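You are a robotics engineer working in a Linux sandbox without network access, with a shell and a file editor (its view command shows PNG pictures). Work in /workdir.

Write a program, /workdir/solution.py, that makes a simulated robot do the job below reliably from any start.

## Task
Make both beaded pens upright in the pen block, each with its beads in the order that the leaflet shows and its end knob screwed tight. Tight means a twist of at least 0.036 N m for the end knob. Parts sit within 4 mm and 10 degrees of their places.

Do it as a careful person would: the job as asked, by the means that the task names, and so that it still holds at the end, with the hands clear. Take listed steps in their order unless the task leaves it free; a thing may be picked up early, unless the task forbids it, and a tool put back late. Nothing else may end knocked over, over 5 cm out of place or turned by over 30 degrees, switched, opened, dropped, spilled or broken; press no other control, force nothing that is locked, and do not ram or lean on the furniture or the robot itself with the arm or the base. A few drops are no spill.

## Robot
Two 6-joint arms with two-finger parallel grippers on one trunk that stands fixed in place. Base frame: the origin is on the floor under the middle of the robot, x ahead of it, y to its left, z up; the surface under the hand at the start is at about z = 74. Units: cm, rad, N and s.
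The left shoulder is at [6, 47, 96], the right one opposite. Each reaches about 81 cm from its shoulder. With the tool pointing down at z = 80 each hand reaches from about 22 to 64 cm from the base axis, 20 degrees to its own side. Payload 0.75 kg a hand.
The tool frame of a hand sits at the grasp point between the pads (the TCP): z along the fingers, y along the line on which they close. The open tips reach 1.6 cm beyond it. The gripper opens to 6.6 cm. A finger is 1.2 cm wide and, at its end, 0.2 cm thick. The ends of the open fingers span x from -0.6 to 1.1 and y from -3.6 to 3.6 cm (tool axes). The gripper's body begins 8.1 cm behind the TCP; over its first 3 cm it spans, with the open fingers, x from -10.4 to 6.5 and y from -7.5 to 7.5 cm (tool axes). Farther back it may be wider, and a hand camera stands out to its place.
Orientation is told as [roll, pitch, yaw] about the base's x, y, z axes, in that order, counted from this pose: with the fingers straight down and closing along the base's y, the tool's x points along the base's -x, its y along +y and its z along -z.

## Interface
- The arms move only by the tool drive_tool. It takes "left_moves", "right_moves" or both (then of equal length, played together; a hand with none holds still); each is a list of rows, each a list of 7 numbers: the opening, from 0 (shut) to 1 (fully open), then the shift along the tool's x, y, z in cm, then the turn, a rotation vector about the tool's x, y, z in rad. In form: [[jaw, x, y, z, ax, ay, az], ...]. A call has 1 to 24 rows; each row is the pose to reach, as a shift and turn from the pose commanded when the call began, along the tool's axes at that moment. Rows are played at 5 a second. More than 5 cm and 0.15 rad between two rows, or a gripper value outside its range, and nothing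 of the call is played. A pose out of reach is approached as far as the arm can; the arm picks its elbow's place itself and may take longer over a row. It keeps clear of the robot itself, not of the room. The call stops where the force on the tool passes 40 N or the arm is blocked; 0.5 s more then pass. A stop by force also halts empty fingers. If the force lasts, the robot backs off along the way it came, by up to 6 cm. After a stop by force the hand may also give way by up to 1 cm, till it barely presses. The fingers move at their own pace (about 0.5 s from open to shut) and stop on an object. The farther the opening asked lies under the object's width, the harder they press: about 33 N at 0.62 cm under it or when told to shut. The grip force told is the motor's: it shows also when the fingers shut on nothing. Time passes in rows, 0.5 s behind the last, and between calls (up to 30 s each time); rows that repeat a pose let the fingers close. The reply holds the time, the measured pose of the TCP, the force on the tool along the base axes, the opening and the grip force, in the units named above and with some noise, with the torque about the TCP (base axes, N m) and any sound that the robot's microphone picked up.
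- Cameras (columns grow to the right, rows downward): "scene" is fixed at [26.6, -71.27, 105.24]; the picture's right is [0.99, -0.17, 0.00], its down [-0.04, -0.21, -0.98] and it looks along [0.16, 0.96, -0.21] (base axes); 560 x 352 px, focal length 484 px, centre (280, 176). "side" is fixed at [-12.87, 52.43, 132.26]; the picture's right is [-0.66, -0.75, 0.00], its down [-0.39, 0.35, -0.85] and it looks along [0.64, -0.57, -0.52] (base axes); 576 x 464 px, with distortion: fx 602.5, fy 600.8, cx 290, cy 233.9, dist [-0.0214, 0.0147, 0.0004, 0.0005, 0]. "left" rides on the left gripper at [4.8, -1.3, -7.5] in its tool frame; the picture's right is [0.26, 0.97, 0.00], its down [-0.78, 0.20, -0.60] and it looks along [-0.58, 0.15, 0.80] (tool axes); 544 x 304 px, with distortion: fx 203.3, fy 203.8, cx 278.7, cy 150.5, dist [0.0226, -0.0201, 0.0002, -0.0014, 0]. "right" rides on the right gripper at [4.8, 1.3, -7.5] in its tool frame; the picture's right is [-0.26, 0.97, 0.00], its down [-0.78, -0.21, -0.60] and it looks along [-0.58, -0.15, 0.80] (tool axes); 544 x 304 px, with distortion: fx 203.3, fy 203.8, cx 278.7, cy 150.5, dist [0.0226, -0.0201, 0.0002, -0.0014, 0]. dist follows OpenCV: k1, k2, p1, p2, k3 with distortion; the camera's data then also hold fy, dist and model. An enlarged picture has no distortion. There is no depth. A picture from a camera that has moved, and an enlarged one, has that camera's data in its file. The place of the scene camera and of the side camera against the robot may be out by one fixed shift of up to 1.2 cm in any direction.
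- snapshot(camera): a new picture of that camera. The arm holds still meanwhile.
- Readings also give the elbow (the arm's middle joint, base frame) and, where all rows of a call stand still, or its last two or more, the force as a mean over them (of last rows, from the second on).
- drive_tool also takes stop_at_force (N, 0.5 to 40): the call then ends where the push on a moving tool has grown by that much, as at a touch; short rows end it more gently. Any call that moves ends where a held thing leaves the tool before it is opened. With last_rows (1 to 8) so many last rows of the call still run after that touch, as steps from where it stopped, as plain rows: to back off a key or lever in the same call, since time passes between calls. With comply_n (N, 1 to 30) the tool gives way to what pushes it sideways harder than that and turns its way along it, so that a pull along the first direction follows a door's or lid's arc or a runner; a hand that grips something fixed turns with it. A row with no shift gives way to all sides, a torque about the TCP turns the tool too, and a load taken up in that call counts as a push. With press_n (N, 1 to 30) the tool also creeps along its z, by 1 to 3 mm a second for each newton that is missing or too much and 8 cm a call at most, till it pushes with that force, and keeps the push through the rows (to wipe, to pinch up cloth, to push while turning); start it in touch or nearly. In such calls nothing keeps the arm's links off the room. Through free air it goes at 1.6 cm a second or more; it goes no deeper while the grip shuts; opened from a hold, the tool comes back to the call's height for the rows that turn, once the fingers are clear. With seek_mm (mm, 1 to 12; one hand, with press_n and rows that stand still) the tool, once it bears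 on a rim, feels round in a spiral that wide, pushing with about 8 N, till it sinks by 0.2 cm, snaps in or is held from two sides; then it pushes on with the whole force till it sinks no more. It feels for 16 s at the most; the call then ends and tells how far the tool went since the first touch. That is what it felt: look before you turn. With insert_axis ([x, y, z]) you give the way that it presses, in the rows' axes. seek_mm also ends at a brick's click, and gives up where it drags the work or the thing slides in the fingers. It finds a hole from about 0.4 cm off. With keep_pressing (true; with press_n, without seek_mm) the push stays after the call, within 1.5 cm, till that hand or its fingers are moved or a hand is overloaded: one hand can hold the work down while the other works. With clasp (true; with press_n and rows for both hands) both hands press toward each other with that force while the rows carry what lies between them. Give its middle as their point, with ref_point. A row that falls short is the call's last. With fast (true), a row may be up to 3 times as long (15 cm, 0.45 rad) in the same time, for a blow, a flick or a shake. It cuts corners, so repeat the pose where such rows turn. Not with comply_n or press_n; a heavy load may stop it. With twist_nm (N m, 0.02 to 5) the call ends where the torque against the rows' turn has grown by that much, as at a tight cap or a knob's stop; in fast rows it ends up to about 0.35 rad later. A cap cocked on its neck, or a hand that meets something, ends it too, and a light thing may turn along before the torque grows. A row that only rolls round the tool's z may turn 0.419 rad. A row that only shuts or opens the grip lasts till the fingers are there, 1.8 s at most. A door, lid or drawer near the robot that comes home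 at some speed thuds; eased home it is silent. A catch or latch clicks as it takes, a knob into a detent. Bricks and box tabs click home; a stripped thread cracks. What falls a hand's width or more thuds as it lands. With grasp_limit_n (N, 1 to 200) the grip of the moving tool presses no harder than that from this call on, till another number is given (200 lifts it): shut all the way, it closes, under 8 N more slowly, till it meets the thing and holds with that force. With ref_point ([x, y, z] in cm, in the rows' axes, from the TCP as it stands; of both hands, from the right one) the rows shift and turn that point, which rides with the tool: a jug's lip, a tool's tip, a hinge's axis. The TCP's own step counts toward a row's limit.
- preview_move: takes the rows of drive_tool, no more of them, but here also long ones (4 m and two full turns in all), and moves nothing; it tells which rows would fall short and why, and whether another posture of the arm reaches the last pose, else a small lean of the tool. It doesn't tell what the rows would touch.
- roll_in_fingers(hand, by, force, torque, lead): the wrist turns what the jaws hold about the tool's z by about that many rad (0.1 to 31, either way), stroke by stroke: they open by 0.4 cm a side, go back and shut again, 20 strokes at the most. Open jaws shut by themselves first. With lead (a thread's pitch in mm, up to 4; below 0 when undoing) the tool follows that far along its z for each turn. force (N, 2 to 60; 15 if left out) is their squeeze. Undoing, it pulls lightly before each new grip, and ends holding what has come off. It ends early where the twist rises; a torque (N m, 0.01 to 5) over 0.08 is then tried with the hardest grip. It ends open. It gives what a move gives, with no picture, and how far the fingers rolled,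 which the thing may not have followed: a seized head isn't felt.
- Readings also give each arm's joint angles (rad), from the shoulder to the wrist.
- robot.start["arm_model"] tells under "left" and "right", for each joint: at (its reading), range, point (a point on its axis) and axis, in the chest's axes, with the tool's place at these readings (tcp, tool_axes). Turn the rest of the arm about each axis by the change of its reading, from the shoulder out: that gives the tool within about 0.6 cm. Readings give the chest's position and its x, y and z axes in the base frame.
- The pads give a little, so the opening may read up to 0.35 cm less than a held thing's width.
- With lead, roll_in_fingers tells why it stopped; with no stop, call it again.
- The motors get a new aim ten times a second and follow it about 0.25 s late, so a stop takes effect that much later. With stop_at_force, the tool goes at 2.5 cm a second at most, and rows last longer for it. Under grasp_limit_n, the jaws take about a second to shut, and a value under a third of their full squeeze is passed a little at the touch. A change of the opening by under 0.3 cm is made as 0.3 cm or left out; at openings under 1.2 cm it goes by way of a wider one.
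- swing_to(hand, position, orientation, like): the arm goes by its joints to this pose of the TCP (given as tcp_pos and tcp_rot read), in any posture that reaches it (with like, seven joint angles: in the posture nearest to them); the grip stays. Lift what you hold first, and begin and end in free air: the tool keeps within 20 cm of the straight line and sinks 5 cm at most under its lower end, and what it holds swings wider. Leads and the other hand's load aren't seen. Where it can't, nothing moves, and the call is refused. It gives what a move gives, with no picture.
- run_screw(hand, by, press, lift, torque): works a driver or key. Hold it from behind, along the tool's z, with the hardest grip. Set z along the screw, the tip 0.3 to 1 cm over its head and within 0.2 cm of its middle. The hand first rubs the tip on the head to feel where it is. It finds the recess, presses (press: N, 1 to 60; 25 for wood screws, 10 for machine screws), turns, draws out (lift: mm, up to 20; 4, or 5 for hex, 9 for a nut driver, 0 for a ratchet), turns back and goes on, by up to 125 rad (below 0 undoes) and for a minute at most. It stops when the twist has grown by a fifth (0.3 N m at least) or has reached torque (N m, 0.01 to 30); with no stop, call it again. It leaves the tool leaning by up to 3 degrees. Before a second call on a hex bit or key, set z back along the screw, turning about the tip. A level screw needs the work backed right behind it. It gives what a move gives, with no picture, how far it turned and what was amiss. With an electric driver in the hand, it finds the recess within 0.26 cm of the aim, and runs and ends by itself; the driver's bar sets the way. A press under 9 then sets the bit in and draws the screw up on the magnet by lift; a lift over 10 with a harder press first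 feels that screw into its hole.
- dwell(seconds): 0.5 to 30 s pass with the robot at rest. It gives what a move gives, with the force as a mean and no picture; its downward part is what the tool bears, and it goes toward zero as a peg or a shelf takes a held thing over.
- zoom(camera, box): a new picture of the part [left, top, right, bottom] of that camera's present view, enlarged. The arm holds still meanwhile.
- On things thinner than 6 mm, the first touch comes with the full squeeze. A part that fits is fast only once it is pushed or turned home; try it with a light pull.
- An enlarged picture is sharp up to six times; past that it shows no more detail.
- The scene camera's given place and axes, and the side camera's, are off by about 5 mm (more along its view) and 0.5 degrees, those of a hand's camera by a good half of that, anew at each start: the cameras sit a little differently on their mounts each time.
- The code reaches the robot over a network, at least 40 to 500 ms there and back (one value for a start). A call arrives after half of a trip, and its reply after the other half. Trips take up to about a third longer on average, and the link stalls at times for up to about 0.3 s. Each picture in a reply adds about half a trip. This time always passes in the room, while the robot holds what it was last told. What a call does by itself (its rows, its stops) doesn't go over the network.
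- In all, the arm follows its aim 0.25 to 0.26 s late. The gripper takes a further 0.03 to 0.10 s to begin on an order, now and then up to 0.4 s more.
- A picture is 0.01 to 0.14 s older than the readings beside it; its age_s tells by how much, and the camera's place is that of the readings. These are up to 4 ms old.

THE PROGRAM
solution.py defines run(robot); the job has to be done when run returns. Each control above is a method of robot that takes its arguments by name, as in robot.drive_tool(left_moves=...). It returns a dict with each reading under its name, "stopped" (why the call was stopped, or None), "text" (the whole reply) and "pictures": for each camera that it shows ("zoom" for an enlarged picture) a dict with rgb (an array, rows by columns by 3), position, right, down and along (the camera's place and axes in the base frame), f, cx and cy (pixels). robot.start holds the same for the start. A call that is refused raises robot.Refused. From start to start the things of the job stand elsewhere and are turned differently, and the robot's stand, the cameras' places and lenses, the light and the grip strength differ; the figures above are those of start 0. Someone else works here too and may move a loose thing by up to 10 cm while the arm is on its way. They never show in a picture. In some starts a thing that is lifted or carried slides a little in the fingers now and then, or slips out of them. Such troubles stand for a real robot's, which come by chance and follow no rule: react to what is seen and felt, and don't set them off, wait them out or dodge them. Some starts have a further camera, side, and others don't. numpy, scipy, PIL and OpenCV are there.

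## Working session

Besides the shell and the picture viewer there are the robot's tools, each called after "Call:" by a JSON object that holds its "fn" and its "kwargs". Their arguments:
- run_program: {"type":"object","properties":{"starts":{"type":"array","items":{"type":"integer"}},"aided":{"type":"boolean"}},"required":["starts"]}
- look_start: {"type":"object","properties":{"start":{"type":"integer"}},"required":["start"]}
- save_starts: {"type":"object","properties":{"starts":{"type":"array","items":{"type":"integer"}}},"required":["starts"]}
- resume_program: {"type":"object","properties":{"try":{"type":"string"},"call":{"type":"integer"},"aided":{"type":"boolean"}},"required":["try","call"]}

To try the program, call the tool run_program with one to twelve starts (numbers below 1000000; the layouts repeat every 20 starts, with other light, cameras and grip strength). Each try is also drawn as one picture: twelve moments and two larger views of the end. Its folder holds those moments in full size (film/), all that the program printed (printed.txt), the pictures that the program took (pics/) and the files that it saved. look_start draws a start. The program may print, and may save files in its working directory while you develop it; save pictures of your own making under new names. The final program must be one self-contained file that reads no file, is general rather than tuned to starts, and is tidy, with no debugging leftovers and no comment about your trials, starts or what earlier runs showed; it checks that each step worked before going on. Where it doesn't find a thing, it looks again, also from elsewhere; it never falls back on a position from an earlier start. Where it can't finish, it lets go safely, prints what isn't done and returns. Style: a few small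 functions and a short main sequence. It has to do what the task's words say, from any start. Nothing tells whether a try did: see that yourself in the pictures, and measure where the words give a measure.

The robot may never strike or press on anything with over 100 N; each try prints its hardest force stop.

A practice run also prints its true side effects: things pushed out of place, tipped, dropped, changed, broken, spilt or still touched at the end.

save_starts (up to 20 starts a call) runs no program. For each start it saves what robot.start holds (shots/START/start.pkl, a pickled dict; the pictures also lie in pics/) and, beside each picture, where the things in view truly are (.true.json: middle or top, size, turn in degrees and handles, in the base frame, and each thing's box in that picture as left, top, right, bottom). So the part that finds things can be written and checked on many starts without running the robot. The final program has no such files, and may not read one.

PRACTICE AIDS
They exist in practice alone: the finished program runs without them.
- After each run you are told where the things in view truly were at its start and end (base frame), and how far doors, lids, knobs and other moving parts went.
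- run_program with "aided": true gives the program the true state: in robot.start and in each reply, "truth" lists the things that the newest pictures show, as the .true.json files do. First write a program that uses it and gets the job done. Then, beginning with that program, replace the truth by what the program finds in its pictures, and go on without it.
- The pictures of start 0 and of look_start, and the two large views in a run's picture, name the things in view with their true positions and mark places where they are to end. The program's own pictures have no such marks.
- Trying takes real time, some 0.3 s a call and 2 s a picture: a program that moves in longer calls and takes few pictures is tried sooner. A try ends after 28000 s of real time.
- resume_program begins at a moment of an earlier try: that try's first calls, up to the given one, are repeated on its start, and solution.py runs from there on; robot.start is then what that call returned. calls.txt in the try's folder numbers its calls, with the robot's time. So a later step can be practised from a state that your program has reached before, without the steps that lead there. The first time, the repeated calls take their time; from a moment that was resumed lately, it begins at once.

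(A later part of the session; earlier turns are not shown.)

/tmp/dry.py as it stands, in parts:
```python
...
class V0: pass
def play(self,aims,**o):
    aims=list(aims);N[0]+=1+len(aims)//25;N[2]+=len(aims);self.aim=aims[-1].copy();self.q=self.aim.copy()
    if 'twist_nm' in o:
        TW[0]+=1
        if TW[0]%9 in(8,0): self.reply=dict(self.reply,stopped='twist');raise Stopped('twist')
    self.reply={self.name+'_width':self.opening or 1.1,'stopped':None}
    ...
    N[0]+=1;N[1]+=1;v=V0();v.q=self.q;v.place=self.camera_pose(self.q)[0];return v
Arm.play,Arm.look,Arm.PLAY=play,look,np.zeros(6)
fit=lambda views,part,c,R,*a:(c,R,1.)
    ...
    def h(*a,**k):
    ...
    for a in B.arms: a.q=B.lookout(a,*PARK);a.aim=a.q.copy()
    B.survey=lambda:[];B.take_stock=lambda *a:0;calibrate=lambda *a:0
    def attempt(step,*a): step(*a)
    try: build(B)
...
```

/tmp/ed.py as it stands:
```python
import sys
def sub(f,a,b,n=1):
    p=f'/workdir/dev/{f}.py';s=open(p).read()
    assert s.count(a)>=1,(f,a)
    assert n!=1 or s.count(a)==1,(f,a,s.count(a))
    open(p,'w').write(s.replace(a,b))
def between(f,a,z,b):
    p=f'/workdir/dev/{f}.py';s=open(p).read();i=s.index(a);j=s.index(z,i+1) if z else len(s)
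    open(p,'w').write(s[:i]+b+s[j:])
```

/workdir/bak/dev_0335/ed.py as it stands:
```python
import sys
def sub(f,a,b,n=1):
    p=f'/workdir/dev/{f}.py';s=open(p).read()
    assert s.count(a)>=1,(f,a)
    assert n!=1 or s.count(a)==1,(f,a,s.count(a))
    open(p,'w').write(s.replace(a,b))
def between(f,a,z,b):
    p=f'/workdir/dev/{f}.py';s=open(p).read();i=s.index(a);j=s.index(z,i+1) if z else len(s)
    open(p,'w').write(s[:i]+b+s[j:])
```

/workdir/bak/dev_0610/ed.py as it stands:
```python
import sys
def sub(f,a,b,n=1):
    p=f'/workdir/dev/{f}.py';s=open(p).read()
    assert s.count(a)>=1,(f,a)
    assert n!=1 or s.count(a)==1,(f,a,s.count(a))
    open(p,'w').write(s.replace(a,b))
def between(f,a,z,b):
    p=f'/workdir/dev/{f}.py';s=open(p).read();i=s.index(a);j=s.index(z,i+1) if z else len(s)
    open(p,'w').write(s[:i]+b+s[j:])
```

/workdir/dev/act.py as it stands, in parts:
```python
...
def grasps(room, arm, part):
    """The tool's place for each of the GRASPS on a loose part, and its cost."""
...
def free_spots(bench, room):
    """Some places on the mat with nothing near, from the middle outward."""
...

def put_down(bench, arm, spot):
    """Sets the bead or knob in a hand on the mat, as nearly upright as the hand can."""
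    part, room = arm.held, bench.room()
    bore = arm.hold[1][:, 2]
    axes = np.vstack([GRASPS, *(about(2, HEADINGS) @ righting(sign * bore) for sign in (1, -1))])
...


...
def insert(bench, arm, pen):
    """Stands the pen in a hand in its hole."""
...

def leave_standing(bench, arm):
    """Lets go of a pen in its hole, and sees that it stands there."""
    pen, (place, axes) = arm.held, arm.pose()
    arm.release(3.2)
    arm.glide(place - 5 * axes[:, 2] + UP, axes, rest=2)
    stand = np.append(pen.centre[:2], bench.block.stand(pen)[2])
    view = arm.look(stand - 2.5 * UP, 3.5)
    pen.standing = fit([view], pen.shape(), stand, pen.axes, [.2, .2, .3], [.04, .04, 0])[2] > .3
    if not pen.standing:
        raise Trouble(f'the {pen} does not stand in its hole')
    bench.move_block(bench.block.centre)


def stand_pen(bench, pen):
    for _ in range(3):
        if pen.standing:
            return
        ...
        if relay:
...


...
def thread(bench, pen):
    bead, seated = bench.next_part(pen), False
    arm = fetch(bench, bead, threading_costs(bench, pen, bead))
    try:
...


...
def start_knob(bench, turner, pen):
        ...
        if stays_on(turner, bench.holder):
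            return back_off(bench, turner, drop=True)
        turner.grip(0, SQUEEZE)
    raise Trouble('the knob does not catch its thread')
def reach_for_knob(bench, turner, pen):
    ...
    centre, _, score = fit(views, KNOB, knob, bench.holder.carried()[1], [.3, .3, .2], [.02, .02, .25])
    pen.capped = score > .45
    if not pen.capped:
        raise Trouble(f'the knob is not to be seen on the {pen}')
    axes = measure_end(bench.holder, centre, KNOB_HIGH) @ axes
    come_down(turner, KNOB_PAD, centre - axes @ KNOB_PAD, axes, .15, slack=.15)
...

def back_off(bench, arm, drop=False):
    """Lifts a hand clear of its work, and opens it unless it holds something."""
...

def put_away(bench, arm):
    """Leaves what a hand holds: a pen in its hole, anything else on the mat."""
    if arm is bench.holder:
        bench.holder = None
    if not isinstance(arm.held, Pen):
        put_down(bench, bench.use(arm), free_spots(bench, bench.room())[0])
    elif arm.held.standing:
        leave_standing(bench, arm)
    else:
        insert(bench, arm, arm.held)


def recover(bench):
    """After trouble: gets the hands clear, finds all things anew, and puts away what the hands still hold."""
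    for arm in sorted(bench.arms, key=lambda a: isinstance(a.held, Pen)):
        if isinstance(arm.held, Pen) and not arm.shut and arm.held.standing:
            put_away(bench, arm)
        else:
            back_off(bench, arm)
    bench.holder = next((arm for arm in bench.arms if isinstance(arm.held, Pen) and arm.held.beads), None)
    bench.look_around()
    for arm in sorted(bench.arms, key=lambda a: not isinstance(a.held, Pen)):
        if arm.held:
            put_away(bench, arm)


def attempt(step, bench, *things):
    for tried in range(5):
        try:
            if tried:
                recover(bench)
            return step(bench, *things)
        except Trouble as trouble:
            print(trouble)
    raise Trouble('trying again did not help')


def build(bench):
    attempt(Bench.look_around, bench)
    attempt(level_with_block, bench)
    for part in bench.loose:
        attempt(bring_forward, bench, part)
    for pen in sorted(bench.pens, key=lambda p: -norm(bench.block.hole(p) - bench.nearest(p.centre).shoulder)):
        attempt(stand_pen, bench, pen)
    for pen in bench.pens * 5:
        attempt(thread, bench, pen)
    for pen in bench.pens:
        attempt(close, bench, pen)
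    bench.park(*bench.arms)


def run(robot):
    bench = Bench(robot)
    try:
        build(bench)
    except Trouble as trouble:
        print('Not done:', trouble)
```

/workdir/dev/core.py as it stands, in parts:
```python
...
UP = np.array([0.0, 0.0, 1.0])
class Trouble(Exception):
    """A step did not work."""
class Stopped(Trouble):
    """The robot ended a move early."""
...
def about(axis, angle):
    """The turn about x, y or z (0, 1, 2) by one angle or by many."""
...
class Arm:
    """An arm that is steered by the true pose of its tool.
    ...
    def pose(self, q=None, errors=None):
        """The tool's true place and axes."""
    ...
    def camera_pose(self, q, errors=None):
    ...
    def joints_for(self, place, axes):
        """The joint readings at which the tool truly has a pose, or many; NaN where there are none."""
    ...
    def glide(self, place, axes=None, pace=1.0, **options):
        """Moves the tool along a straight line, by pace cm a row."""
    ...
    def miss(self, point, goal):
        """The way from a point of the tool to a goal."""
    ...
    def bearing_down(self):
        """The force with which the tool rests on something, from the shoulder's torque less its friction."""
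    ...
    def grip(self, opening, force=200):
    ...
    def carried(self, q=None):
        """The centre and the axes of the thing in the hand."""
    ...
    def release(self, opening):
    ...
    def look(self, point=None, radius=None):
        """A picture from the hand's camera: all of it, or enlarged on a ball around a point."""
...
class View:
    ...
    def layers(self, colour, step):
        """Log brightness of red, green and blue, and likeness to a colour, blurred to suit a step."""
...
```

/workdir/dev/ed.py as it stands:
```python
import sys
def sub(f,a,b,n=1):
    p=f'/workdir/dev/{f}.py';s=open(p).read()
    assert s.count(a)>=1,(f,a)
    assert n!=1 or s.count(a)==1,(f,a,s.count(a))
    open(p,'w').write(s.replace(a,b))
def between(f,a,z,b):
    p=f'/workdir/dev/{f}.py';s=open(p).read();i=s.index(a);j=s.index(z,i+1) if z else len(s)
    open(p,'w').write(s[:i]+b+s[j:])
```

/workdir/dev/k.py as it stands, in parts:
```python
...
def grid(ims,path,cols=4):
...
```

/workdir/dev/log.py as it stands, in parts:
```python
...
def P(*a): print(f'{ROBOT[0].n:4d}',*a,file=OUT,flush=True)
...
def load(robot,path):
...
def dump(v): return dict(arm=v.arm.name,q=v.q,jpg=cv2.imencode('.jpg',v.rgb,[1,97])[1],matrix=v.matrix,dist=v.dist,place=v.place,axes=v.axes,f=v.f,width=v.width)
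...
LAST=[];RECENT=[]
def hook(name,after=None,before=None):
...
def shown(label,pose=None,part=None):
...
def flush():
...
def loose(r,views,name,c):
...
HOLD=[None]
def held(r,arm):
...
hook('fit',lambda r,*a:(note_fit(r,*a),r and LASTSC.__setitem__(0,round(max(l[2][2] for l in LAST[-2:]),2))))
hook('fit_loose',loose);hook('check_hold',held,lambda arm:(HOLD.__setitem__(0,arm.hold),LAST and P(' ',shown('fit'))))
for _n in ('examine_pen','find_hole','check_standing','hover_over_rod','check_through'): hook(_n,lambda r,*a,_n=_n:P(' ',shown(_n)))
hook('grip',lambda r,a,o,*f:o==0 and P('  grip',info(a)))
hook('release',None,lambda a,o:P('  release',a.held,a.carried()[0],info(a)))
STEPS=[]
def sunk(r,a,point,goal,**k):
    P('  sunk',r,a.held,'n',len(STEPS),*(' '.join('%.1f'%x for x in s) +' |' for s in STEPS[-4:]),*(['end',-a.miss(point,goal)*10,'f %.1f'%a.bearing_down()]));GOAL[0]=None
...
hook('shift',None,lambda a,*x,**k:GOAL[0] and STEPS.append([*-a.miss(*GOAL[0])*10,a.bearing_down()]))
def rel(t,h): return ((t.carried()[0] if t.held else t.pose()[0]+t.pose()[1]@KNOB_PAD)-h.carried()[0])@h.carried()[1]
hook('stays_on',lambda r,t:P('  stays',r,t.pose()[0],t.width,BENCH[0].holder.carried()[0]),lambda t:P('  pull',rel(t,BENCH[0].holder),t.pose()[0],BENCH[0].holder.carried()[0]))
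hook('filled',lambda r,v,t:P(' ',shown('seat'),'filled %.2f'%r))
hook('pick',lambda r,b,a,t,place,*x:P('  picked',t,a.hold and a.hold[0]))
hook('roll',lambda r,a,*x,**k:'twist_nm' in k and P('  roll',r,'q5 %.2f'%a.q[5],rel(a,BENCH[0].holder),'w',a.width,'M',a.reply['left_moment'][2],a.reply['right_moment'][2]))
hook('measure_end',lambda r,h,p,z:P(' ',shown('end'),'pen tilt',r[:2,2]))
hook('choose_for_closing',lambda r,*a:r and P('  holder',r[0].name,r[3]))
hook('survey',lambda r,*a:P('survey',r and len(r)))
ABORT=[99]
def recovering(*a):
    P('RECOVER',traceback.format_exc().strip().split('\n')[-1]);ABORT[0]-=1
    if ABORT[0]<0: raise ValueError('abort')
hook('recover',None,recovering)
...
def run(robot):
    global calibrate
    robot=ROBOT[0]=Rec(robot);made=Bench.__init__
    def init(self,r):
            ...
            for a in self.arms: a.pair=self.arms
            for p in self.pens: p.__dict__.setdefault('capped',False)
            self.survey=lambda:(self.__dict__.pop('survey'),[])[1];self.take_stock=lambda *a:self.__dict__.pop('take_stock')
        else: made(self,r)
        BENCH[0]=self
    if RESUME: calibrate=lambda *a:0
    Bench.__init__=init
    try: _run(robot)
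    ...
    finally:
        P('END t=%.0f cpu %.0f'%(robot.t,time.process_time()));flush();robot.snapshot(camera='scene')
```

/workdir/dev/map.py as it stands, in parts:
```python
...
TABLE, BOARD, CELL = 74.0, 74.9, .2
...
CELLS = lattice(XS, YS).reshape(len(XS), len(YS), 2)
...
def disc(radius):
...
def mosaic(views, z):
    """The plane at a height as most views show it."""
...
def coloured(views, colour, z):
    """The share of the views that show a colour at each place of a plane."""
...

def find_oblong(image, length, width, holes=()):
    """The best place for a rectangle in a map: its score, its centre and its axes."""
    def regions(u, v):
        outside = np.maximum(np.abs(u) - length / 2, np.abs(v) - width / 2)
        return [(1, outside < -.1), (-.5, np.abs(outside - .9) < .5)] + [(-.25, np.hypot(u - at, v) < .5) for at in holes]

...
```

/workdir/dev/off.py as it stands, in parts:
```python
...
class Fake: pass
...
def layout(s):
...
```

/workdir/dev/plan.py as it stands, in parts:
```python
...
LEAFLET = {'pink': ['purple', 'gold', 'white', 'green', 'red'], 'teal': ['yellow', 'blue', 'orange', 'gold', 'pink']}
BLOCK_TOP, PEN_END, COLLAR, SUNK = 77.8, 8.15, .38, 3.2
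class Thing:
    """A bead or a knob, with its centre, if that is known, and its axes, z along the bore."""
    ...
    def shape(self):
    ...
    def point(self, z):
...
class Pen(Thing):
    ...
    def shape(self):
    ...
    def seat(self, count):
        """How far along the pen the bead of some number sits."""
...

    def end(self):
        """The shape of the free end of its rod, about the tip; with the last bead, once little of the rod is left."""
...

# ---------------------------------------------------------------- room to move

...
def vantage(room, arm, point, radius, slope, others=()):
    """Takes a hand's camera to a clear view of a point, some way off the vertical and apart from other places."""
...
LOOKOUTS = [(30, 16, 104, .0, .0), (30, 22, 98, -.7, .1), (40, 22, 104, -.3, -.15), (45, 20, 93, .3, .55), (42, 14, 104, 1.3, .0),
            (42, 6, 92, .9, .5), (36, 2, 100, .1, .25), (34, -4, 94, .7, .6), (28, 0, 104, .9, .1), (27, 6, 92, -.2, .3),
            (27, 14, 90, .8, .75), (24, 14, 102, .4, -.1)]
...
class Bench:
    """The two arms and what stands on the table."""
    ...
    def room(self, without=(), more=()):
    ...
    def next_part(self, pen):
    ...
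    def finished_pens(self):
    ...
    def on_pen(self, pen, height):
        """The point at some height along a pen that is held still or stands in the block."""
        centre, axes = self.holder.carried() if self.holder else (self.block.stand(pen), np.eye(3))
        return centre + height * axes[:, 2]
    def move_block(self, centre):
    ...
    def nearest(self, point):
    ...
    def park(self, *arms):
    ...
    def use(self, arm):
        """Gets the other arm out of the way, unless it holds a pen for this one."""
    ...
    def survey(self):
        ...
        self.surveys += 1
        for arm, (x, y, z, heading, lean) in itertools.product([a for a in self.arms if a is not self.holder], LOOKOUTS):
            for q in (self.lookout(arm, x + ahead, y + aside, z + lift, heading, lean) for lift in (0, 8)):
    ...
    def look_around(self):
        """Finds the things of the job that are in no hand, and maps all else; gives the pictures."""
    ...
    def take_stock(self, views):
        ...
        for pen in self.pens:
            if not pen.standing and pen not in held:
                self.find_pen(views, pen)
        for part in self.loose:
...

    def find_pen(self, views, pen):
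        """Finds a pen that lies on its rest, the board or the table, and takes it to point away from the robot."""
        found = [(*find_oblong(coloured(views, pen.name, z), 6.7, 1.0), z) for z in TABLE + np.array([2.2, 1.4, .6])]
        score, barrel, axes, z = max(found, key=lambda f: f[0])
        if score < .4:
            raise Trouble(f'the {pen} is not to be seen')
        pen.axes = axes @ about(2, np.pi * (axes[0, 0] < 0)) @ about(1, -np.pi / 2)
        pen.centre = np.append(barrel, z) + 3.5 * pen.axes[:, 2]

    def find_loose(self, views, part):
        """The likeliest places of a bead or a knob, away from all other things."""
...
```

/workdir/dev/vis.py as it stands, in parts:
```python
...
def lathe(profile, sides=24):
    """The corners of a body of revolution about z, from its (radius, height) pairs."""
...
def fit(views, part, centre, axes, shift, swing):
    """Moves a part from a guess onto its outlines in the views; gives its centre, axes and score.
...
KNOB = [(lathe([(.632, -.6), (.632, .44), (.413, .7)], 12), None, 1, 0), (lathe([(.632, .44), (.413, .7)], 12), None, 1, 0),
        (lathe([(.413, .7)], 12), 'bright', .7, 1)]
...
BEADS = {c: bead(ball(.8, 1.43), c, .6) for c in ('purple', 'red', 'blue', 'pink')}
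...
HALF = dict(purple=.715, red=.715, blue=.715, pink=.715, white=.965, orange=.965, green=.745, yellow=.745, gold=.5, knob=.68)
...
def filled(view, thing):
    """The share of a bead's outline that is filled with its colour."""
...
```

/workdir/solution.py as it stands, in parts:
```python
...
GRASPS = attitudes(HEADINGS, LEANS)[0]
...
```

```bash
cd /workdir; cat dev/t3.py | head -50; dev/py -c "
import pickle,glob
for s in (0,5): 
    f=[f for f in sorted(glob.glob(f'/workdir/runs/*_start{s}/log.pkl')) if f.split('/')[3][:3] in('008','009','027','028')][-1];L=pickle.load(open(f,'rb'));print(f,L.keys(),L['views'][0].keys())"
```

```text
from ed import *
sub('core',"""            self.note(self.robot.drive_tool(**{self.name + '_moves': rows}, **options))
""","""            reply = self.robot.drive_tool(**{self.name + '_moves': rows}, **options)
            for arm in self.pair:
                arm.note(reply)
""")
sub('core',"    def __init__(self, robot, name):\n        self.robot, self.name, self.side = robot, name, 1 if name == 'left' else -1\n","    def __init__(self, robot, name, pair):\n        self.robot, self.name, self.pair, self.side = robot, name, pair, 1 if name == 'left' else -1\n")
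sub('plan',"        self.arms = [Arm(robot, 'left'), Arm(robot, 'right')]\n","        self.arms = []\n        self.arms += [Arm(robot, name, self.arms) for name in ('left', 'right')]\n")
between('act',"def knob_place(","def hangs_on(",'''def on_pen(holder, height):
    """The point at some height along the pen in a hand."""
    centre, axes = holder.carried()
    return centre + height * axes[:, 2]


''')
sub('act',"knob_place(holder, turner, ","on_pen(holder, ",0)
sub('act',"    before, aim = turner.carried()[0] - on_pen(holder, 0), turner.aim\n","    before = turner.carried()[0] - on_pen(holder, 0)\n")
sub('log',"(h.note(t.reply),rel(t,h))[1]","rel(t,h)")
sub('log',"(BENCH[0].holder.note(a.reply),rel(a,BENCH[0].holder))[1]","rel(a,BENCH[0].holder)")
sub('log',"STEP[0]=12-len(self.loose)\n","STEP[0]=12-len(self.loose)\n            for a in self.arms: a.pair=self.arms\n")
/workdir/runs/009_start0/log.pkl dict_keys(['views', 'close', 'errors', 'truth', 'start']) dict_keys(['arm', 'q', 'rgb', 'matrix', 'dist', 'place', 'axes', 'f', 'width'])
/workdir/runs/027_start5/log.pkl dict_keys(['views', 'errors', 'truth', 'start']) dict_keys(['arm', 'q', 'rgb', 'matrix', 'dist', 'place', 'axes', 'f', 'width'])
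```

```bash
cd /workdir; grep -l "tmp/bench" dev/*.py; cat dev/b.py
```

```text
dev/b.py
dev/dry.py
import os;os.environ['PARTS']='core vis map plan'
exec(open('/workdir/dev/off.py').read())
for s in map(int,sys.argv[1:]):
    V,T,L=layout(s);t0=time.time()
    r=Fake();r.start=pickle.load(open(f'shots/{s}/start.pkl','rb'));B=Bench(r)
    for a,e in zip(B.arms,L['errors']): a.errors=e
    B.take_stock(V,pickle.load(open(f'/tmp/terr{s}.pkl','rb'))[0])
    off=B.block.centre-[t for t in T if t['name']=='pen block'][0]['centre']
    bad=[p.name for p in B.loose if min(norm((p.centre-off-t['centre'])[:2]) for t in T if 'bead' in t['name'] or 'knob' in t['name'])>1.1]
    for a in B.arms: a.robot=None
    pickle.dump(B,open(f'/tmp/bench{s}.pkl','wb'));print(s,round(B.front,1),bad,round(time.time()-t0),flush=True)
```

```bash
cd /workdir; cat > dev/_e.py <<'EOF'
from ed import *
sub('plan',"centre, axes = self.holder.carried() if self.holder else (self.block.stand(pen), np.eye(3))",
 "centre, axes = self.holder.carried() if self.holder and self.holder.held is pen else (self.block.stand(pen), np.eye(3))")
sub('plan',"itertools.product([a for a in self.arms if a is not self.holder], LOOKOUTS)","itertools.product(self.arms, LOOKOUTS)")
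sub('plan',"            if not pen.standing and pen not in held:\n","            if pen not in held:\n")
between('plan',"    def find_pen(","    def find_loose(",'''    def find_pen(self, views, pen):
        """Finds a pen that lies, and takes it to point away from the robot; if none lies, it is taken to stand in its hole."""
        away = cv2.dilate(self.tall, disc(1)) < TABLE + 3
        found = [(*find_oblong(coloured(views, pen.name, z) * away, 6.7, 1.0), z) for z in TABLE + np.array([2.2, 1.4, .6])]
        score, barrel, axes, z = max(found, key=lambda f: f[0])
        pen.standing = score < .5
        pen.axes = np.eye(3) if pen.standing else axes @ about(2, np.pi * (axes[0, 0] < 0)) @ about(1, -np.pi / 2)
        pen.centre = self.block.stand(pen) if pen.standing else np.append(barrel, z) + 3.5 * pen.axes[:, 2]

''')
between('act',"def leave_standing(","def stand_pen(",'''def leave_standing(bench, arm):
    """Lets go of a pen in its hole, and sees that it stands there."""
    pen, hole = arm.held, bench.block.hole(arm.held)
    arm.release(3.2)
    back_off(bench, arm)
    view = arm.look(pen.point(-2.5), 3.5)
    stand = np.append(pen.centre[:2], bench.block.stand(pen)[2])
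    if fit([view], pen.shape(), stand, pen.axes, [.2, .2, .3], [.04, .04, 0])[2] < .3:
        raise Trouble(f'the {pen} does not stand in its hole')
    bench.move_block(bench.block.centre + (pen.point(SUNK - PEN_END) - hole) * [.5, .5, 0])


''')
sub('act','''    bead, seated = bench.next_part(pen), False
''','''    stand_pen(bench, pen)
    bead, seated = bench.next_part(pen), False
''')
sub('act',"            return back_off(bench, turner, drop=True)\n",'''            bench.loose.remove(turner.held)
            pen.capped = True
            turner.release(3.2)
            return back_off(bench, turner)
''')
sub('act','''    pen.capped = score > .45
    if not pen.capped:
        raise Trouble(f'the knob is not to be seen on the {pen}')
''','''    if fit(views, pen.end(), bench.on_pen(pen, PEN_END), np.eye(3), .3, [.02, .02, 0])[2] > score + .45:
        pen.capped = False
        bench.loose.append(Thing('knob'))
    if score < .5 or not pen.capped:
        raise Trouble(f'the knob is not to be seen on the {pen}')
''')
between('act',"def back_off(","def attempt(",'''def put_away(bench, arm):
    """Leaves what a hand holds: a pen in its hole, anything else on the mat."""
    bench.holder = None
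    if not isinstance(arm.held, Pen):
        put_down(bench, bench.use(arm), free_spots(bench, bench.room())[0])
    elif arm.held.standing:
        leave_standing(bench, arm)
    else:
        insert(bench, arm, arm.held)


def clear_hands(bench):
    for arm in sorted(bench.arms, key=lambda a: isinstance(a.held, Pen)):
        if isinstance(arm.held, Pen) and arm.held.standing:
            arm.release(3.2)
        back_off(bench, arm)
    bench.holder = None


def empty_hands(bench):
    for arm in sorted(bench.arms, key=lambda a: not isinstance(a.held, Pen)):
        if arm.held:
            put_away(bench, arm)


def recover(bench):
    """After trouble: gets the hands clear, finds all things anew, and puts away what the hands still hold."""
    if bench.block.centre is not None:
        clear_hands(bench)
        bench.look_around()
        empty_hands(bench)


''')
sub('act','''def put_down(''','''def back_off(bench, arm):
    """Takes a hand clear of its work, and opens it unless it holds something."""
    if arm.held and arm.shut:
        arm.release(3.2)
    elif not arm.held and not arm.opening:
        arm.grip(3.2)
    place, axes = arm.pose()
    ends = [bench.on_pen(pen, PEN_END) for pen in bench.pens if pen is not arm.held]
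    ends = [end[2] + 4.5 for end in ends if norm((end - place)[:2]) < 3]
    rise = max([4 * (place[2] < 90), *(ends - place[2])])
    if rise > 1:
        sideways = ends and not arm.held and axes[2, 2] > -.5
        arm.glide(place + (UP - 5 * axes[:, 2] if sideways else rise * UP), axes, pace=1.2, rest=2, touching=True)


def put_down(''')
EOF
dev/py dev/_e.py; cat > dev/b.py <<'EOF'
import os;os.environ['PARTS']='core vis map plan'
exec(open('/workdir/dev/off.py').read())
for s in map(int,sys.argv[1:]):
    V,T,L=layout(s);t0=time.time()
    r=Fake();r.start=pickle.load(open(f'shots/{s}/start.pkl','rb'));B=Bench(r)
    for a,e in zip(B.arms,L['errors']): a.errors=e
    B.survey=lambda:V;calibrate=lambda *a:pickle.load(open(f'/tmp/terr{s}.pkl','rb'))[0]
    B.look_around();del B.survey
    off=B.block.centre-[t for t in T if t['name']=='pen block'][0]['centre']
    bad=[p.name for p in B.loose if p.centre is None or min(norm((p.centre-off-t['centre'])[:2]) for t in T if 'bead' in t['name'] or 'knob' in t['name'])>1.1]
    for a in B.arms: a.robot=None
    pickle.dump(B,open(f'/tmp/bench{s}.pkl','wb'));t1=time.time();row=[]
    away = cv2.dilate(B.tall, disc(1)) < TABLE + 3
    for p in B.pens:
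        M=[coloured(V,p.name,z)*away for z in TABLE+np.array([2.2,1.4,.6])];mask=norm(CELLS-p.point(-3.5)[:2],axis=2)>6
        G=max([find_oblong(m*mask,6.7,1.0) for m in M],key=lambda f:f[0]);row.append(f'{p.name} {p.standing} z {p.centre[2]:.1f} {max(find_oblong(m,6.7,1.0)[0] for m in M):.2f} other {G[0]:.2f} {G[1]}')
    print(s,round(B.front,1),bad,round(t1-t0),*row,flush=True)
EOF
(dev/py dev/b.py 0 1 2 3 4 5 6 7 8 9 > /tmp/b1.txt 2>&1 &); dev/py dev/b.py 10 11 12 13 14 15 16 17 18 19 > /tmp/b2.txt 2>&1; sleep 10; cat /tmp/b1.txt /tmp/b2.txt
```

```text
0 24.8 [] 33 pink False z 76.2 0.89 other 0.53 [41.4 37.6] teal False z 76.2 0.90 other 0.66 [31.8 37. ]
1 24.8 [] 34 pink False z 76.2 0.94 other 0.55 [41.6 32. ] teal False z 76.2 0.92 other 0.65 [32.2 32. ]
2 25.2 [] 34 pink False z 76.2 0.95 other 0.50 [41.4 30.8] teal False z 76.2 0.89 other 0.66 [34.  31.6]
3 24.0 [] 33 pink False z 75.4 0.85 other 0.55 [40.2 37. ] teal False z 76.2 0.92 other 0.66 [32.4 36.6]
4 24.8 [] 33 pink False z 76.2 0.89 other 0.55 [41.4 36.2] teal False z 76.2 0.85 other 0.65 [32.  35.4]
5 24.6 [] 32 pink False z 75.4 0.70 other 0.37 [41.4 27.2] teal False z 76.2 0.89 other 0.62 [33.  26.6]
6 24.6 [] 32 pink False z 76.2 0.92 other 0.53 [41.4 28.2] teal False z 76.2 0.91 other 0.63 [31.8 27.4]
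7 24.4 [] 32 pink False z 76.2 0.93 other 0.50 [40.8 37.2] teal False z 76.2 0.91 other 0.67 [33.2 36.6]
8 19.8 [] 34 pink False z 76.2 0.95 other 0.50 [36.4 22.6] teal False z 76.2 0.95 other 0.59 [26.6 22.4]
9 30.0 [] 34 pink False z 76.2 0.84 other 0.50 [46.4 32. ] teal False z 76.2 0.82 other 0.64 [37. 32.]
10 24.4 [] 33 pink False z 75.4 0.89 other 0.54 [40.8 37.2] teal False z 76.2 0.94 other 0.64 [33.  36.4]
11 24.0 [] 34 pink False z 76.2 0.87 other 0.52 [40.8 37.8] teal False z 76.2 0.88 other 0.62 [31.2 37. ]
12 24.6 [] 34 pink False z 76.2 0.81 other 0.40 [41.8 32.2] teal False z 76.2 0.94 other 0.66 [33.4 32. ]
13 24.6 [] 33 pink False z 76.2 0.95 other 0.60 [40.4 36.8] teal False z 76.2 0.92 other 0.67 [33.  37.2]
14 24.4 [] 34 pink False z 76.2 0.88 other 0.52 [40.6 37.6] teal False z 76.2 0.93 other 0.66 [32.8 37. ]
15 24.8 [] 33 pink False z 76.2 0.94 other 0.50 [41.2 26.4] teal False z 76.2 0.93 other 0.62 [33.6 26.6]
16 24.8 [] 32 pink False z 76.2 0.84 other 0.55 [41.2 38.6] teal False z 76.2 0.94 other 0.66 [33.2 37.2]
17 24.8 [] 32 pink False z 76.2 0.93 other 0.52 [41.4 37.8] teal False z 76.2 0.93 other 0.67 [31.6 36.6]
18 24.4 [] 33 pink False z 76.2 0.92 other 0.53 [40.8 37.6] teal False z 76.2 0.87 other 0.65 [33.  37.2]
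19 24.0 [] 35 pink False z 76.2 0.94 other 0.54 [40.6 32. ] teal False z 76.2 0.94 other 0.64 [30.8 31. ]
```

```bash
cd /workdir; cat > dev/_v.py <<'EOF'
from k import *
ims=[]
for s in (0,8):
    V,T,L=layout(s);B=pickle.load(open(f'/tmp/bench{s}.pkl','rb'));m=mosaic(V,TABLE+.6).astype(np.uint8)
    for mask,col in ((B.tall>TABLE+3,(255,0,0)),(B.fixed>TABLE+3,(0,0,255))):
        cv2.drawContours(m,cv2.findContours(mask.astype(np.uint8),cv2.RETR_LIST,cv2.CHAIN_APPROX_NONE)[0],-1,col,1)
    ims.append(cv2.resize(m[::-1,::-1],None,fx=1.4,fy=1.4))
grid(ims,'/workdir/v/t.jpg',2)
EOF
dev/py dev/_v.py
```

```text
(no output)
```

View /workdir/v/t.jpg

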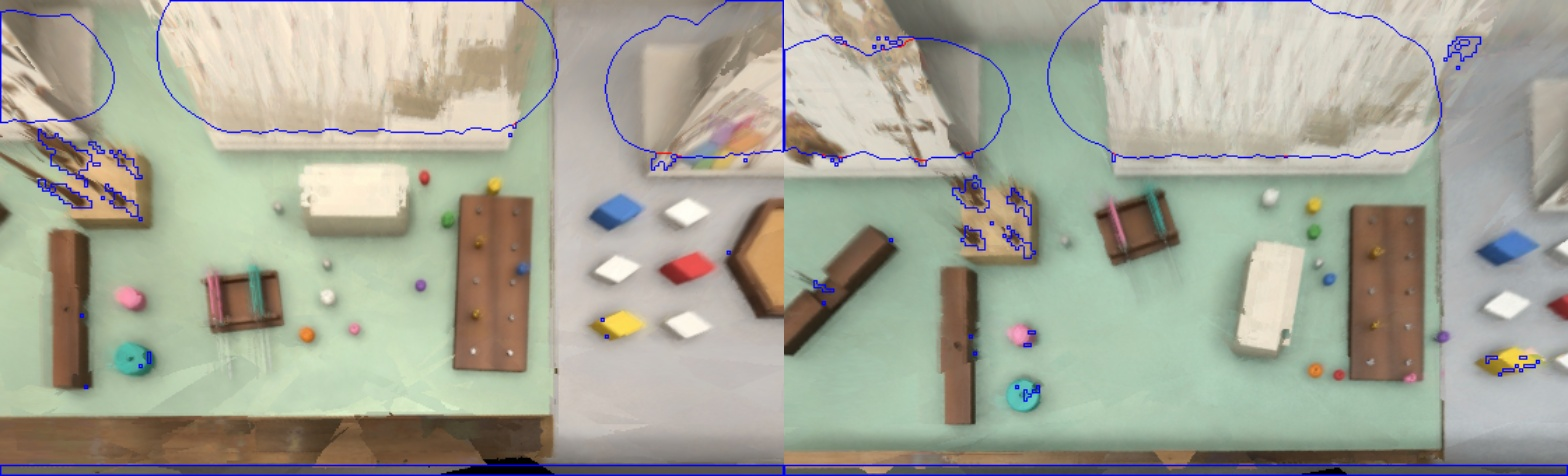

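```bash
cd /workdir; cat > dev/_e.py <<'EOF'
from ed import *
sub('map','''def find_oblong(image, length, width, holes=()):''','''def find_oblong(image, length, width, holes=(), around=-.5):''')
sub('map',"(-.5, np.abs(outside - .9) < .5)]","(around, np.abs(outside - .9) < .5)]")
sub('plan','''        away = cv2.dilate(self.tall, disc(1)) < TABLE + 3
        found = [(*find_oblong(coloured(views, pen.name, z) * away, 6.7, 1.0), z) for z in TABLE + np.array([2.2, 1.4, .6])]
''','''        found = [(*find_oblong(coloured(views, pen.name, z), 6.7, 1.0, around=-1.5), z) for z in (TABLE + 2.2, TABLE + .8)]
''')
sub('plan',"pen.standing = score < .5","pen.standing = score < .45")
EOF
dev/py dev/_e.py; cat > dev/an13.py <<'EOF'
from k import *
for s in map(int,sys.argv[1:]):
    V,T,L=layout(s);row=[]
    for name in LEAFLET:
        M={z:coloured(V,name,z) for z in TABLE+np.array([2.2,.8])}
        F=[(*find_oblong(m,6.7,1.0,around=-1.5),z) for z,m in M.items()];sc,c,R,z=max(F,key=lambda f:f[0])
        mask=norm(CELLS-c,axis=2)>6
        G=max([find_oblong(m*mask,6.7,1.0,around=-1.5) for m in M.values()],key=lambda f:f[0])
        row.append(f'{name} {np.array([f[0] for f in F])} other {G[0]:.2f} {G[1]}')
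    print(s,*row,flush=True)
EOF
(dev/py dev/an13.py 0 1 2 3 4 5 6 7 8 9 > /tmp/b1.txt 2>&1 &); dev/py dev/an13.py 10 11 12 13 14 15 16 17 18 19 > /tmp/b2.txt 2>&1; sleep 3; cat /tmp/b1.txt /tmp/b2.txt
```

```text
0 pink [0.89 0.49] other 0.42 [41.2 37.2] teal [0.89 0.44] other 0.37 [31.2 37. ]
1 pink [0.93 0.48] other 0.42 [41.6 31.8] teal [0.91 0.38] other 0.35 [33.8 30.8]
2 pink [0.94 0.51] other 0.41 [41.8 32. ] teal [0.89 0.45] other 0.37 [32. 32.]
3 pink [0.8  0.71] other 0.42 [40.2 37.2] teal [0.91 0.49] other 0.35 [30.4 37.2]
4 pink [0.85 0.54] other 0.46 [41.4 36. ] teal [0.82 0.51] other 0.33 [34.  35.6]
5 pink [0.68 0.53] other 0.28 [41.4 27. ] teal [0.89 0.46] other 0.34 [33.2 26.2]
6 pink [0.91 0.41] other 0.41 [40.2 25. ] teal [0.9  0.34] other 0.34 [33.6 26.4]
7 pink [0.91 0.55] other 0.39 [40.8 36.8] teal [0.89 0.43] other 0.35 [33.4 36.2]
8 pink [0.94 0.48] other 0.38 [36.2 22.4] teal [0.94 0.38] other 0.32 [26.2 22.4]
9 pink [0.83 0.42] other 0.42 [46.4 31.8] teal [0.82 0.37] other 0.37 [36.6 31.6]
10 pink [0.86 0.73] other 0.41 [40.6 36.8] teal [0.92 0.54] other 0.35 [33.2 36. ]
11 pink [0.86 0.57] other 0.44 [40.  35.2] teal [0.88 0.48] other 0.33 [30.8 36.4]
12 pink [0.76 0.47] other 0.32 [41.4 31.6] teal [0.91 0.34] other 0.34 [33.8 31.6]
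13 pink [0.95 0.56] other 0.45 [40.6 38.2] teal [0.92 0.42] other 0.36 [33.2 36.8]
14 pink [0.86 0.56] other 0.41 [40.6 37.4] teal [0.92 0.44] other 0.34 [33.  36.4]
15 pink [0.93 0.48] other 0.39 [41.2 26.4] teal [0.92 0.51] other 0.33 [33.8 26. ]
16 pink [0.81 0.42] other 0.42 [41.  38.2] teal [0.92 0.37] other 0.34 [33.4 36.8]
17 pink [0.92 0.5 ] other 0.44 [41.2 37.2] teal [0.92 0.38] other 0.35 [31.4 37.4]
18 pink [0.91 0.6 ] other 0.44 [40.8 37.4] teal [0.87 0.45] other 0.36 [33.4 36.8]
19 pink [0.94 0.58] other 0.41 [40.4 31.6] teal [0.93 0.45] other 0.34 [30.6 30.4]
```

```bash
cd /workdir; cat > dev/_e.py <<'EOF'
from ed import *
sub('map','''def find_oblong(image, length, width, holes=(), around=-.5):''','''def find_oblong(image, length, width, holes=()):''')
sub('map',"(around, np.abs(outside - .9) < .5)]","(-.5, np.abs(outside - .9) < .5)]")
sub('plan','''        found = [(*find_oblong(coloured(views, pen.name, z), 6.7, 1.0, around=-1.5), z) for z in (TABLE + 2.2, TABLE + .8)]
        score, barrel, axes, z = max(found, key=lambda f: f[0])
''','''        slim = {z: cv2.morphologyEx(coloured(views, pen.name, z), cv2.MORPH_TOPHAT, disc(1.2)) for z in (TABLE + 2.2, TABLE + .8)}
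        score, barrel, axes, z = max(((*find_oblong(slim[z], 6.7, 1.0), z) for z in slim), key=lambda f: f[0])
''')
sub('an13',",around=-1.5","",0)
sub('an13',"z:coloured(V,name,z)","z:cv2.morphologyEx(coloured(V,name,z), cv2.MORPH_TOPHAT, disc(1.2))")
EOF
dev/py dev/_e.py
(dev/py dev/an13.py 0 1 2 3 4 5 6 7 8 9 > /tmp/b1.txt 2>&1 &); dev/py dev/an13.py 10 11 12 13 14 15 16 17 18 19 > /tmp/b2.txt 2>&1; sleep 3; cat /tmp/b1.txt /tmp/b2.txt
```

```text
0 pink [0.89 0.37] other 0.26 [ 63.8 -47.4] teal [0.89 0.38] other 0.15 [31.6 36.8]
1 pink [0.94 0.35] other 0.30 [ 64.4 -27.8] teal [0.9  0.32] other 0.06 [31.6 30. ]
2 pink [0.95 0.42] other 0.27 [ 31.6 -26.8] teal [0.89 0.4 ] other 0.23 [33.8 31.4]
3 pink [0.83 0.65] other 0.24 [ 62.2 -47. ] teal [0.92 0.42] other 0.07 [32.6 35. ]
4 pink [0.79 0.43] other 0.26 [ 34.2 -16.4] teal [0.81 0.41] other 0.04 [31.4 33.2]
5 pink [0.69 0.46] other 0.27 [ 60.6 -25.4] teal [0.89 0.43] other 0.14 [32.6 25.2]
6 pink [0.9  0.31] other 0.31 [ 54.4 -27.8] teal [0.89 0.24] other 0.23 [33.2 26.6]
7 pink [0.89 0.47] other 0.25 [ 62.8 -47. ] teal [0.88 0.36] other 0.16 [32. 38.]
8 pink [0.93 0.38] other 0.35 [ 30. -35.] teal [0.94 0.3 ] other 0.24 [26.4 21.2]
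9 pink [0.84 0.32] other 0.24 [ 43.4 -23.2] teal [0.82 0.3 ] other 0.15 [38.4 31.2]
10 pink [0.87 0.67] other 0.27 [ 62.8 -47.2] teal [0.91 0.47] other 0.15 [32.4 36.8]
11 pink [0.87 0.51] other 0.28 [ 62.6 -47.8] teal [0.88 0.38] other 0.09 [32.  34.6]
12 pink [0.8 0.4] other 0.29 [ 45.4 -44.8] teal [0.9  0.18] other 0.15 [33. 32.]
13 pink [0.95 0.53] other 0.27 [ 54.  -22.2] teal [0.92 0.4 ] other 0.22 [31.  37.4]
14 pink [0.88 0.5 ] other 0.26 [ 36.  -12.8] teal [0.91 0.38] other 0.03 [32.  34.8]
15 pink [0.92 0.41] other 0.30 [ 48.4 -33.2] teal [0.93 0.49] other 0.12 [33.  27.2]
16 pink [0.82 0.36] other 0.26 [52.2 -9. ] teal [0.9 0.3] other 0.10 [31.2 37.4]
17 pink [0.93 0.41] other 0.22 [ 63.4 -47.2] teal [0.92 0.29] other 0.18 [31.6 36.8]
18 pink [0.91 0.57] other 0.28 [ 63.2 -22.2] teal [0.87 0.39] other 0.26 [32.4 37.2]
19 pink [0.94 0.53] other 0.31 [ 35.4 -21.8] teal [0.93 0.43] other 0.27 [31.6 31.8]
```

```bash
cd /workdir; cat > dev/_e.py <<'EOF'
from ed import *
sub('plan',"pen.standing = score < .45","pen.standing = score < .5")
between('act',"def attempt(",None,'''def attempt(step, bench, *things):
    for tried in range(5):
        try:
            if tried:
                recover(bench)
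            return step(bench, *things)
        except Trouble as trouble:
            print(trouble)
    raise Trouble('Trying again does not help.')


def last_look(bench, pen):
    """Sees that a closed pen stands in the block with each bead in its place."""
    stand_pen(bench, pen)
    arm = bench.use(bench.nearest(pen.centre))
    vantage(bench.room(), arm, pen.point(3), 5, 1.2)
    view = arm.look()
    centre, axes, _ = fit([view], pen.shape() + pen.stack(), pen.centre, pen.axes, [.3, .3, .1], [.04, .04, 0])
    for k, name in enumerate(pen.beads):
        if filled(view, Thing(name, centre + pen.seat(k) * axes[:, 2], axes)) < .1:
            raise Trouble(f'the {name} bead does not show in its place on the {pen}')


def build(bench):
    attempt(Bench.look_around, bench)
    attempt(level_with_block, bench)
    for part in bench.loose:
        attempt(bring_forward, bench, part)
    for pen in sorted(bench.pens, key=lambda p: -norm(bench.block.hole(p) - bench.nearest(p.centre).shoulder)):
        attempt(stand_pen, bench, pen)
    for pen in bench.pens * 5:
        attempt(thread, bench, pen)
    for step, pen in itertools.product((close, last_look), bench.pens):
        attempt(step, bench, pen)


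def report(bench):
    for pen in bench.pens:
        left = ['to be stood in the block'] * (not pen.standing) + [f'its {name} bead' for name in LEAFLET[pen.name][len(pen.beads):]]
        left += ['its knob screwed tight'] * (not pen.closed)
        print(f'The {pen} ' + ('still needs ' + ', '.join(left) if left else 'is made') + '.')


def run(robot):
    bench = Bench(robot)
    try:
        build(bench)
    except Trouble as trouble:
        print(trouble)
        for step in (clear_hands, empty_hands) * (bench.block.centre is not None):
            with contextlib.suppress(Trouble):
                step(bench)
    with contextlib.suppress(Trouble):
        bench.park(*bench.arms)
    report(bench)
''')
between('plan',"    def end(self):","# ---------------------------------------------------------------- room",'''    def stack(self):
        """The shapes of the beads on it."""
        return [(BEADS[name][0][0] + self.seat(k) * UP, name, 1, 0) for k, name in enumerate(self.beads)]

    def end(self):
        """The shape of the free end of its rod, about the tip; with the last bead, once little of the rod is left."""
        free = PEN_END - COLLAR - 2 * sum(HALF[name] for name in self.beads)
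        rod = [(lathe([(.15, -min(free, length)), (.15, -.2), (.065, 0)], 12), None, 1, 0) for length in (2.5, .45)]
        last = [(corners - PEN_END * UP, *looks) for corners, *looks in self.stack()[4:]]
        return rod + [(lathe([(.065, 0)], 12), None, .6, 1)] + last

    def pieces(self):
        shaft = [lathe([(.6 if z < 0 else .3, z + dz) for dz in (0, 1.63)], 8) for z in np.arange(-5, 5) * 1.63]
        return shaft + [piece[0] for piece in self.stack()] + [KNOB[0][0] + 8.5 * UP] * self.capped


''')
# ---- harness
between('log',"hook('fit_loose',loose)","hook('grip'",'''hook('fit_loose',loose)
for _n in ('check_hold','check_pen_hold'): hook(_n,held,lambda arm:(HOLD.__setitem__(0,arm.hold),LAST and P(' ',shown('fit'))))
for _n in ('examine_pen','find_hole','leave_standing','hover_over_rod','last_look'): hook(_n,lambda r,*a,_n=_n:P(' ',shown(_n)))
''')
between('log',"def sunk(","def rel(",'''def sunk(r,a,point,goal,*x,**k):
    near=[s for s in STEPS if -3.5<s[2]<6][-6:]
    P('  sunk',r,a.held,'n',len(STEPS),*(' '.join('%.1f'%x for x in s) +' |' for s in near),*(['end',-a.miss(point,goal)*10,'f %.1f'%a.bearing_down()]));GOAL[0]=None
GOAL=[None]
hook('sink',sunk,lambda a,p,g,*x,**k:(STEPS.clear(),GOAL.__setitem__(0,(p,g))))
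hook('nudge',None,lambda a,*x,**k:GOAL[0] and STEPS.append([*-a.miss(*GOAL[0])*10,a.bearing_down()]))
''')
between('log',"hook('stays_on'","hook('pick'",'''hook('stays_on',lambda r,t,h:P('  stays',r,t.pose()[0],t.width,h.carried()[0]),lambda t,h:P('  pull',rel(t,h),t.pose()[0],h.carried()[0]))
FILL=[]
hook('filled',lambda r,v,t:FILL.append(round(r,2)))
def seated(r,views,bead):
    bare=LAST.pop()[2][2];P(' ',shown('seat'),r,'bare %.2f'%bare,'filled',FILL);FILL.clear()
hook('is_seated',seated);hook('last_look',lambda *a:(P('  filled',FILL),FILL.clear()))
hook('come_over',lambda r,b,a,*x:r and b.holder and P('  creep',(r[0].place-a.camera_pose(r[0].q)[0])*10))
hook('look_around',lambda r,b:r and P('  stock',b.block.centre,*(f'{t.name} {t.centre if t.centre is None else t.centre.round(0)}'+' standing'*getattr(t,'standing',0) for t in b.pens+b.loose)))
''')
sub('log',"hook('measure_end',lambda r,h,p,z:P(' ',shown('end'),'pen tilt',r[:2,2]))","hook('measure_end',lambda r,h,p,z:P(' ',z>8.3 and LAST.pop()[2][2].round(2),shown('end'),'pen tilt',r[:2,2]))")
sub('log',"P('RECOVER',traceback.format_exc().strip().split('\\n')[-1]);ABORT","P('RECOVER');ABORT")
sub('log',"ABORT=[99]\n","ABORT=[99];_print=print\ndef print(*a,**k):\n    _print(*a,**k)\n    if not k: P('SAID',*a)\n")
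sub('log',"""            for p in self.pens: p.__dict__.setdefault('capped',False)
            self.survey=lambda:(self.__dict__.pop('survey'),[])[1];self.take_stock=lambda *a:self.__dict__.pop('take_stock')
""","")
sub('log',"    if RESUME: calibrate=lambda *a:0\n","")
sub('log',"    global calibrate\n","")
sub('log',"flush();robot.snapshot(camera='scene')","flush();STEP[0]<30 and robot.snapshot(camera='scene')")
# ---- dry run
sub('dry',"    B.survey=lambda:[];B.take_stock=lambda *a:0;calibrate=lambda *a:0\n","    Bench.look_around=lambda *a:0;is_seated=lambda *a:True;filled=lambda *a:1;stays_on=lambda *a:True\n")
sub('dry',"Arm.play,Arm.look,Arm.PLAY=play,look,np.zeros(6)","Arm.play,Arm.look,Arm.PLAY=play,look,np.zeros(6);Arm.bearing_down=lambda s:0")
sub('dry',"raise Stopped('twist')","raise Stopped('twist')")
sub('dry',"stopped='twist')","stopped='torque grew')")
EOF
dev/py dev/_e.py; sed -i 's/pickle.dump(B,open(f.\/tmp\/bench{s}.pkl.,.wb.));t1=time.time();row=\[\]/pickle.dump(B,open(f"\/tmp\/bench{s}.pkl","wb"));print(s,bad,flush=True);continue/' dev/b.py; (dev/py dev/b.py 3 5 > /tmp/b1.txt 2>&1 &); dev/py dev/b.py 10; timeout 500 dev/py dev/dry.py 0 16
```

```text
10 []
0 l:tea l:pin l:pur r:yel r:gol r:blu l:whi l:ora r:gre put(r) l:gre r:gol r:red put(r) l:red l:pin [hold l [36. -8. 84.]] l:kno put(l) r:kno [hold r [40.  8. 84.]] l:kno [711, 116, 3595] 24
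16 l:tea l:pin l:pur l:yel r:gol r:blu FAIL there is no way to take the white bead upright @attempt thread fetch [207, 42, 977] 8
```

```bash
cd /workdir; cat > dev/_v.py <<'EOF'
from k import *
s=16
V,T,L=layout(s);B=pickle.load(open(f'/tmp/bench{s}.pkl','rb'));m=mosaic(V,TABLE+.9).astype(np.uint8)
H=B.room().layers[...,0]+.2
for mask,col in ((H>TABLE+.5,(255,0,0)),(H>TABLE+2.5,(0,0,255))):
    cv2.drawContours(m,cv2.findContours(mask.astype(np.uint8),cv2.RETR_LIST,cv2.CHAIN_APPROX_NONE)[0],-1,col,1)
cv2.imwrite('/workdir/v/t.jpg',cv2.resize(m[::-1,::-1,::-1][60:,100:500],None,fx=2.5,fy=2.5))
for t in T:
    if 'bead' in t['name'] or 'knob' in t['name'] or 'block' in t['name'] or 'board' in t['name']: print(t['name'],t['centre'],t.get('tilt'),t['yaw'])
print([(p.name,p.centre) for p in B.loose])
p=[p for p in B.loose if p.name=='white'][0];p.centre[2]=74.97
for a in B.arms:
    for room in (B.room([p]),B.room([p],B.finished_pens())):
        pl,c=grasps(room,a,p);print(a.name,np.sort(c)[:5],np.isfinite(a.joints_for(pl,GRASPS)[:,0]).sum())
EOF
dev/py dev/_v.py
```

```text
pen block [47.7, 3.2, 75.9] 0 -96.0
round bead [36.5, 6.0, 74.7] 0 -169.0
spacer bead [40.9, -12.4, 75.8] 0 -90.0
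large bead [54.8, 0.1, 75.0] 0 120.0
faceted bead [60.4, -21.1, 74.7] 0 120.0
round bead [37.6, 0.3, 74.7] 0 1.0
faceted bead [29.2, 4.9, 74.7] 0 19.0
round bead [39.2, -4.1, 74.7] 0 34.0
large bead [48.9, -21.6, 75.0] 0 27.0
spacer bead [50.9, -12.4, 75.8] 0 -90.0
round bead [50.8, -8.3, 74.7] 0 -140.0
end knob [57.4, 28.2, 74.7] 0 -8.0
end knob [28.5, -2.0, 74.7] 0 -167.0
[('purple', array([36.6,  6.4, 74.9])), ('green', array([ 60.8, -20.4,  74.9])), ('red', array([37.8,  0.6, 74.9])), ('blue', array([39.4, -3.6, 74.9])), ('pink', array([51. , -7.8, 74.9])), ('orange', array([ 49.4, -21.2,  74.9])), ('yellow', array([29.4,  5.2, 74.9])), ('gold', array([ 51. , -11.8,  75.9])), ('gold', array([ 41.2, -11.8,  75.9])), ('white', array([54.8,  0.6, 75.9])), ('knob', array([28.8, -1.8, 75.2])), ('knob', array([57.4, 28.8, 75.2]))]
left [inf inf inf inf inf] 42
left [inf inf inf inf inf] 42
right [inf inf inf inf inf] 29
right [inf inf inf inf inf] 29
```

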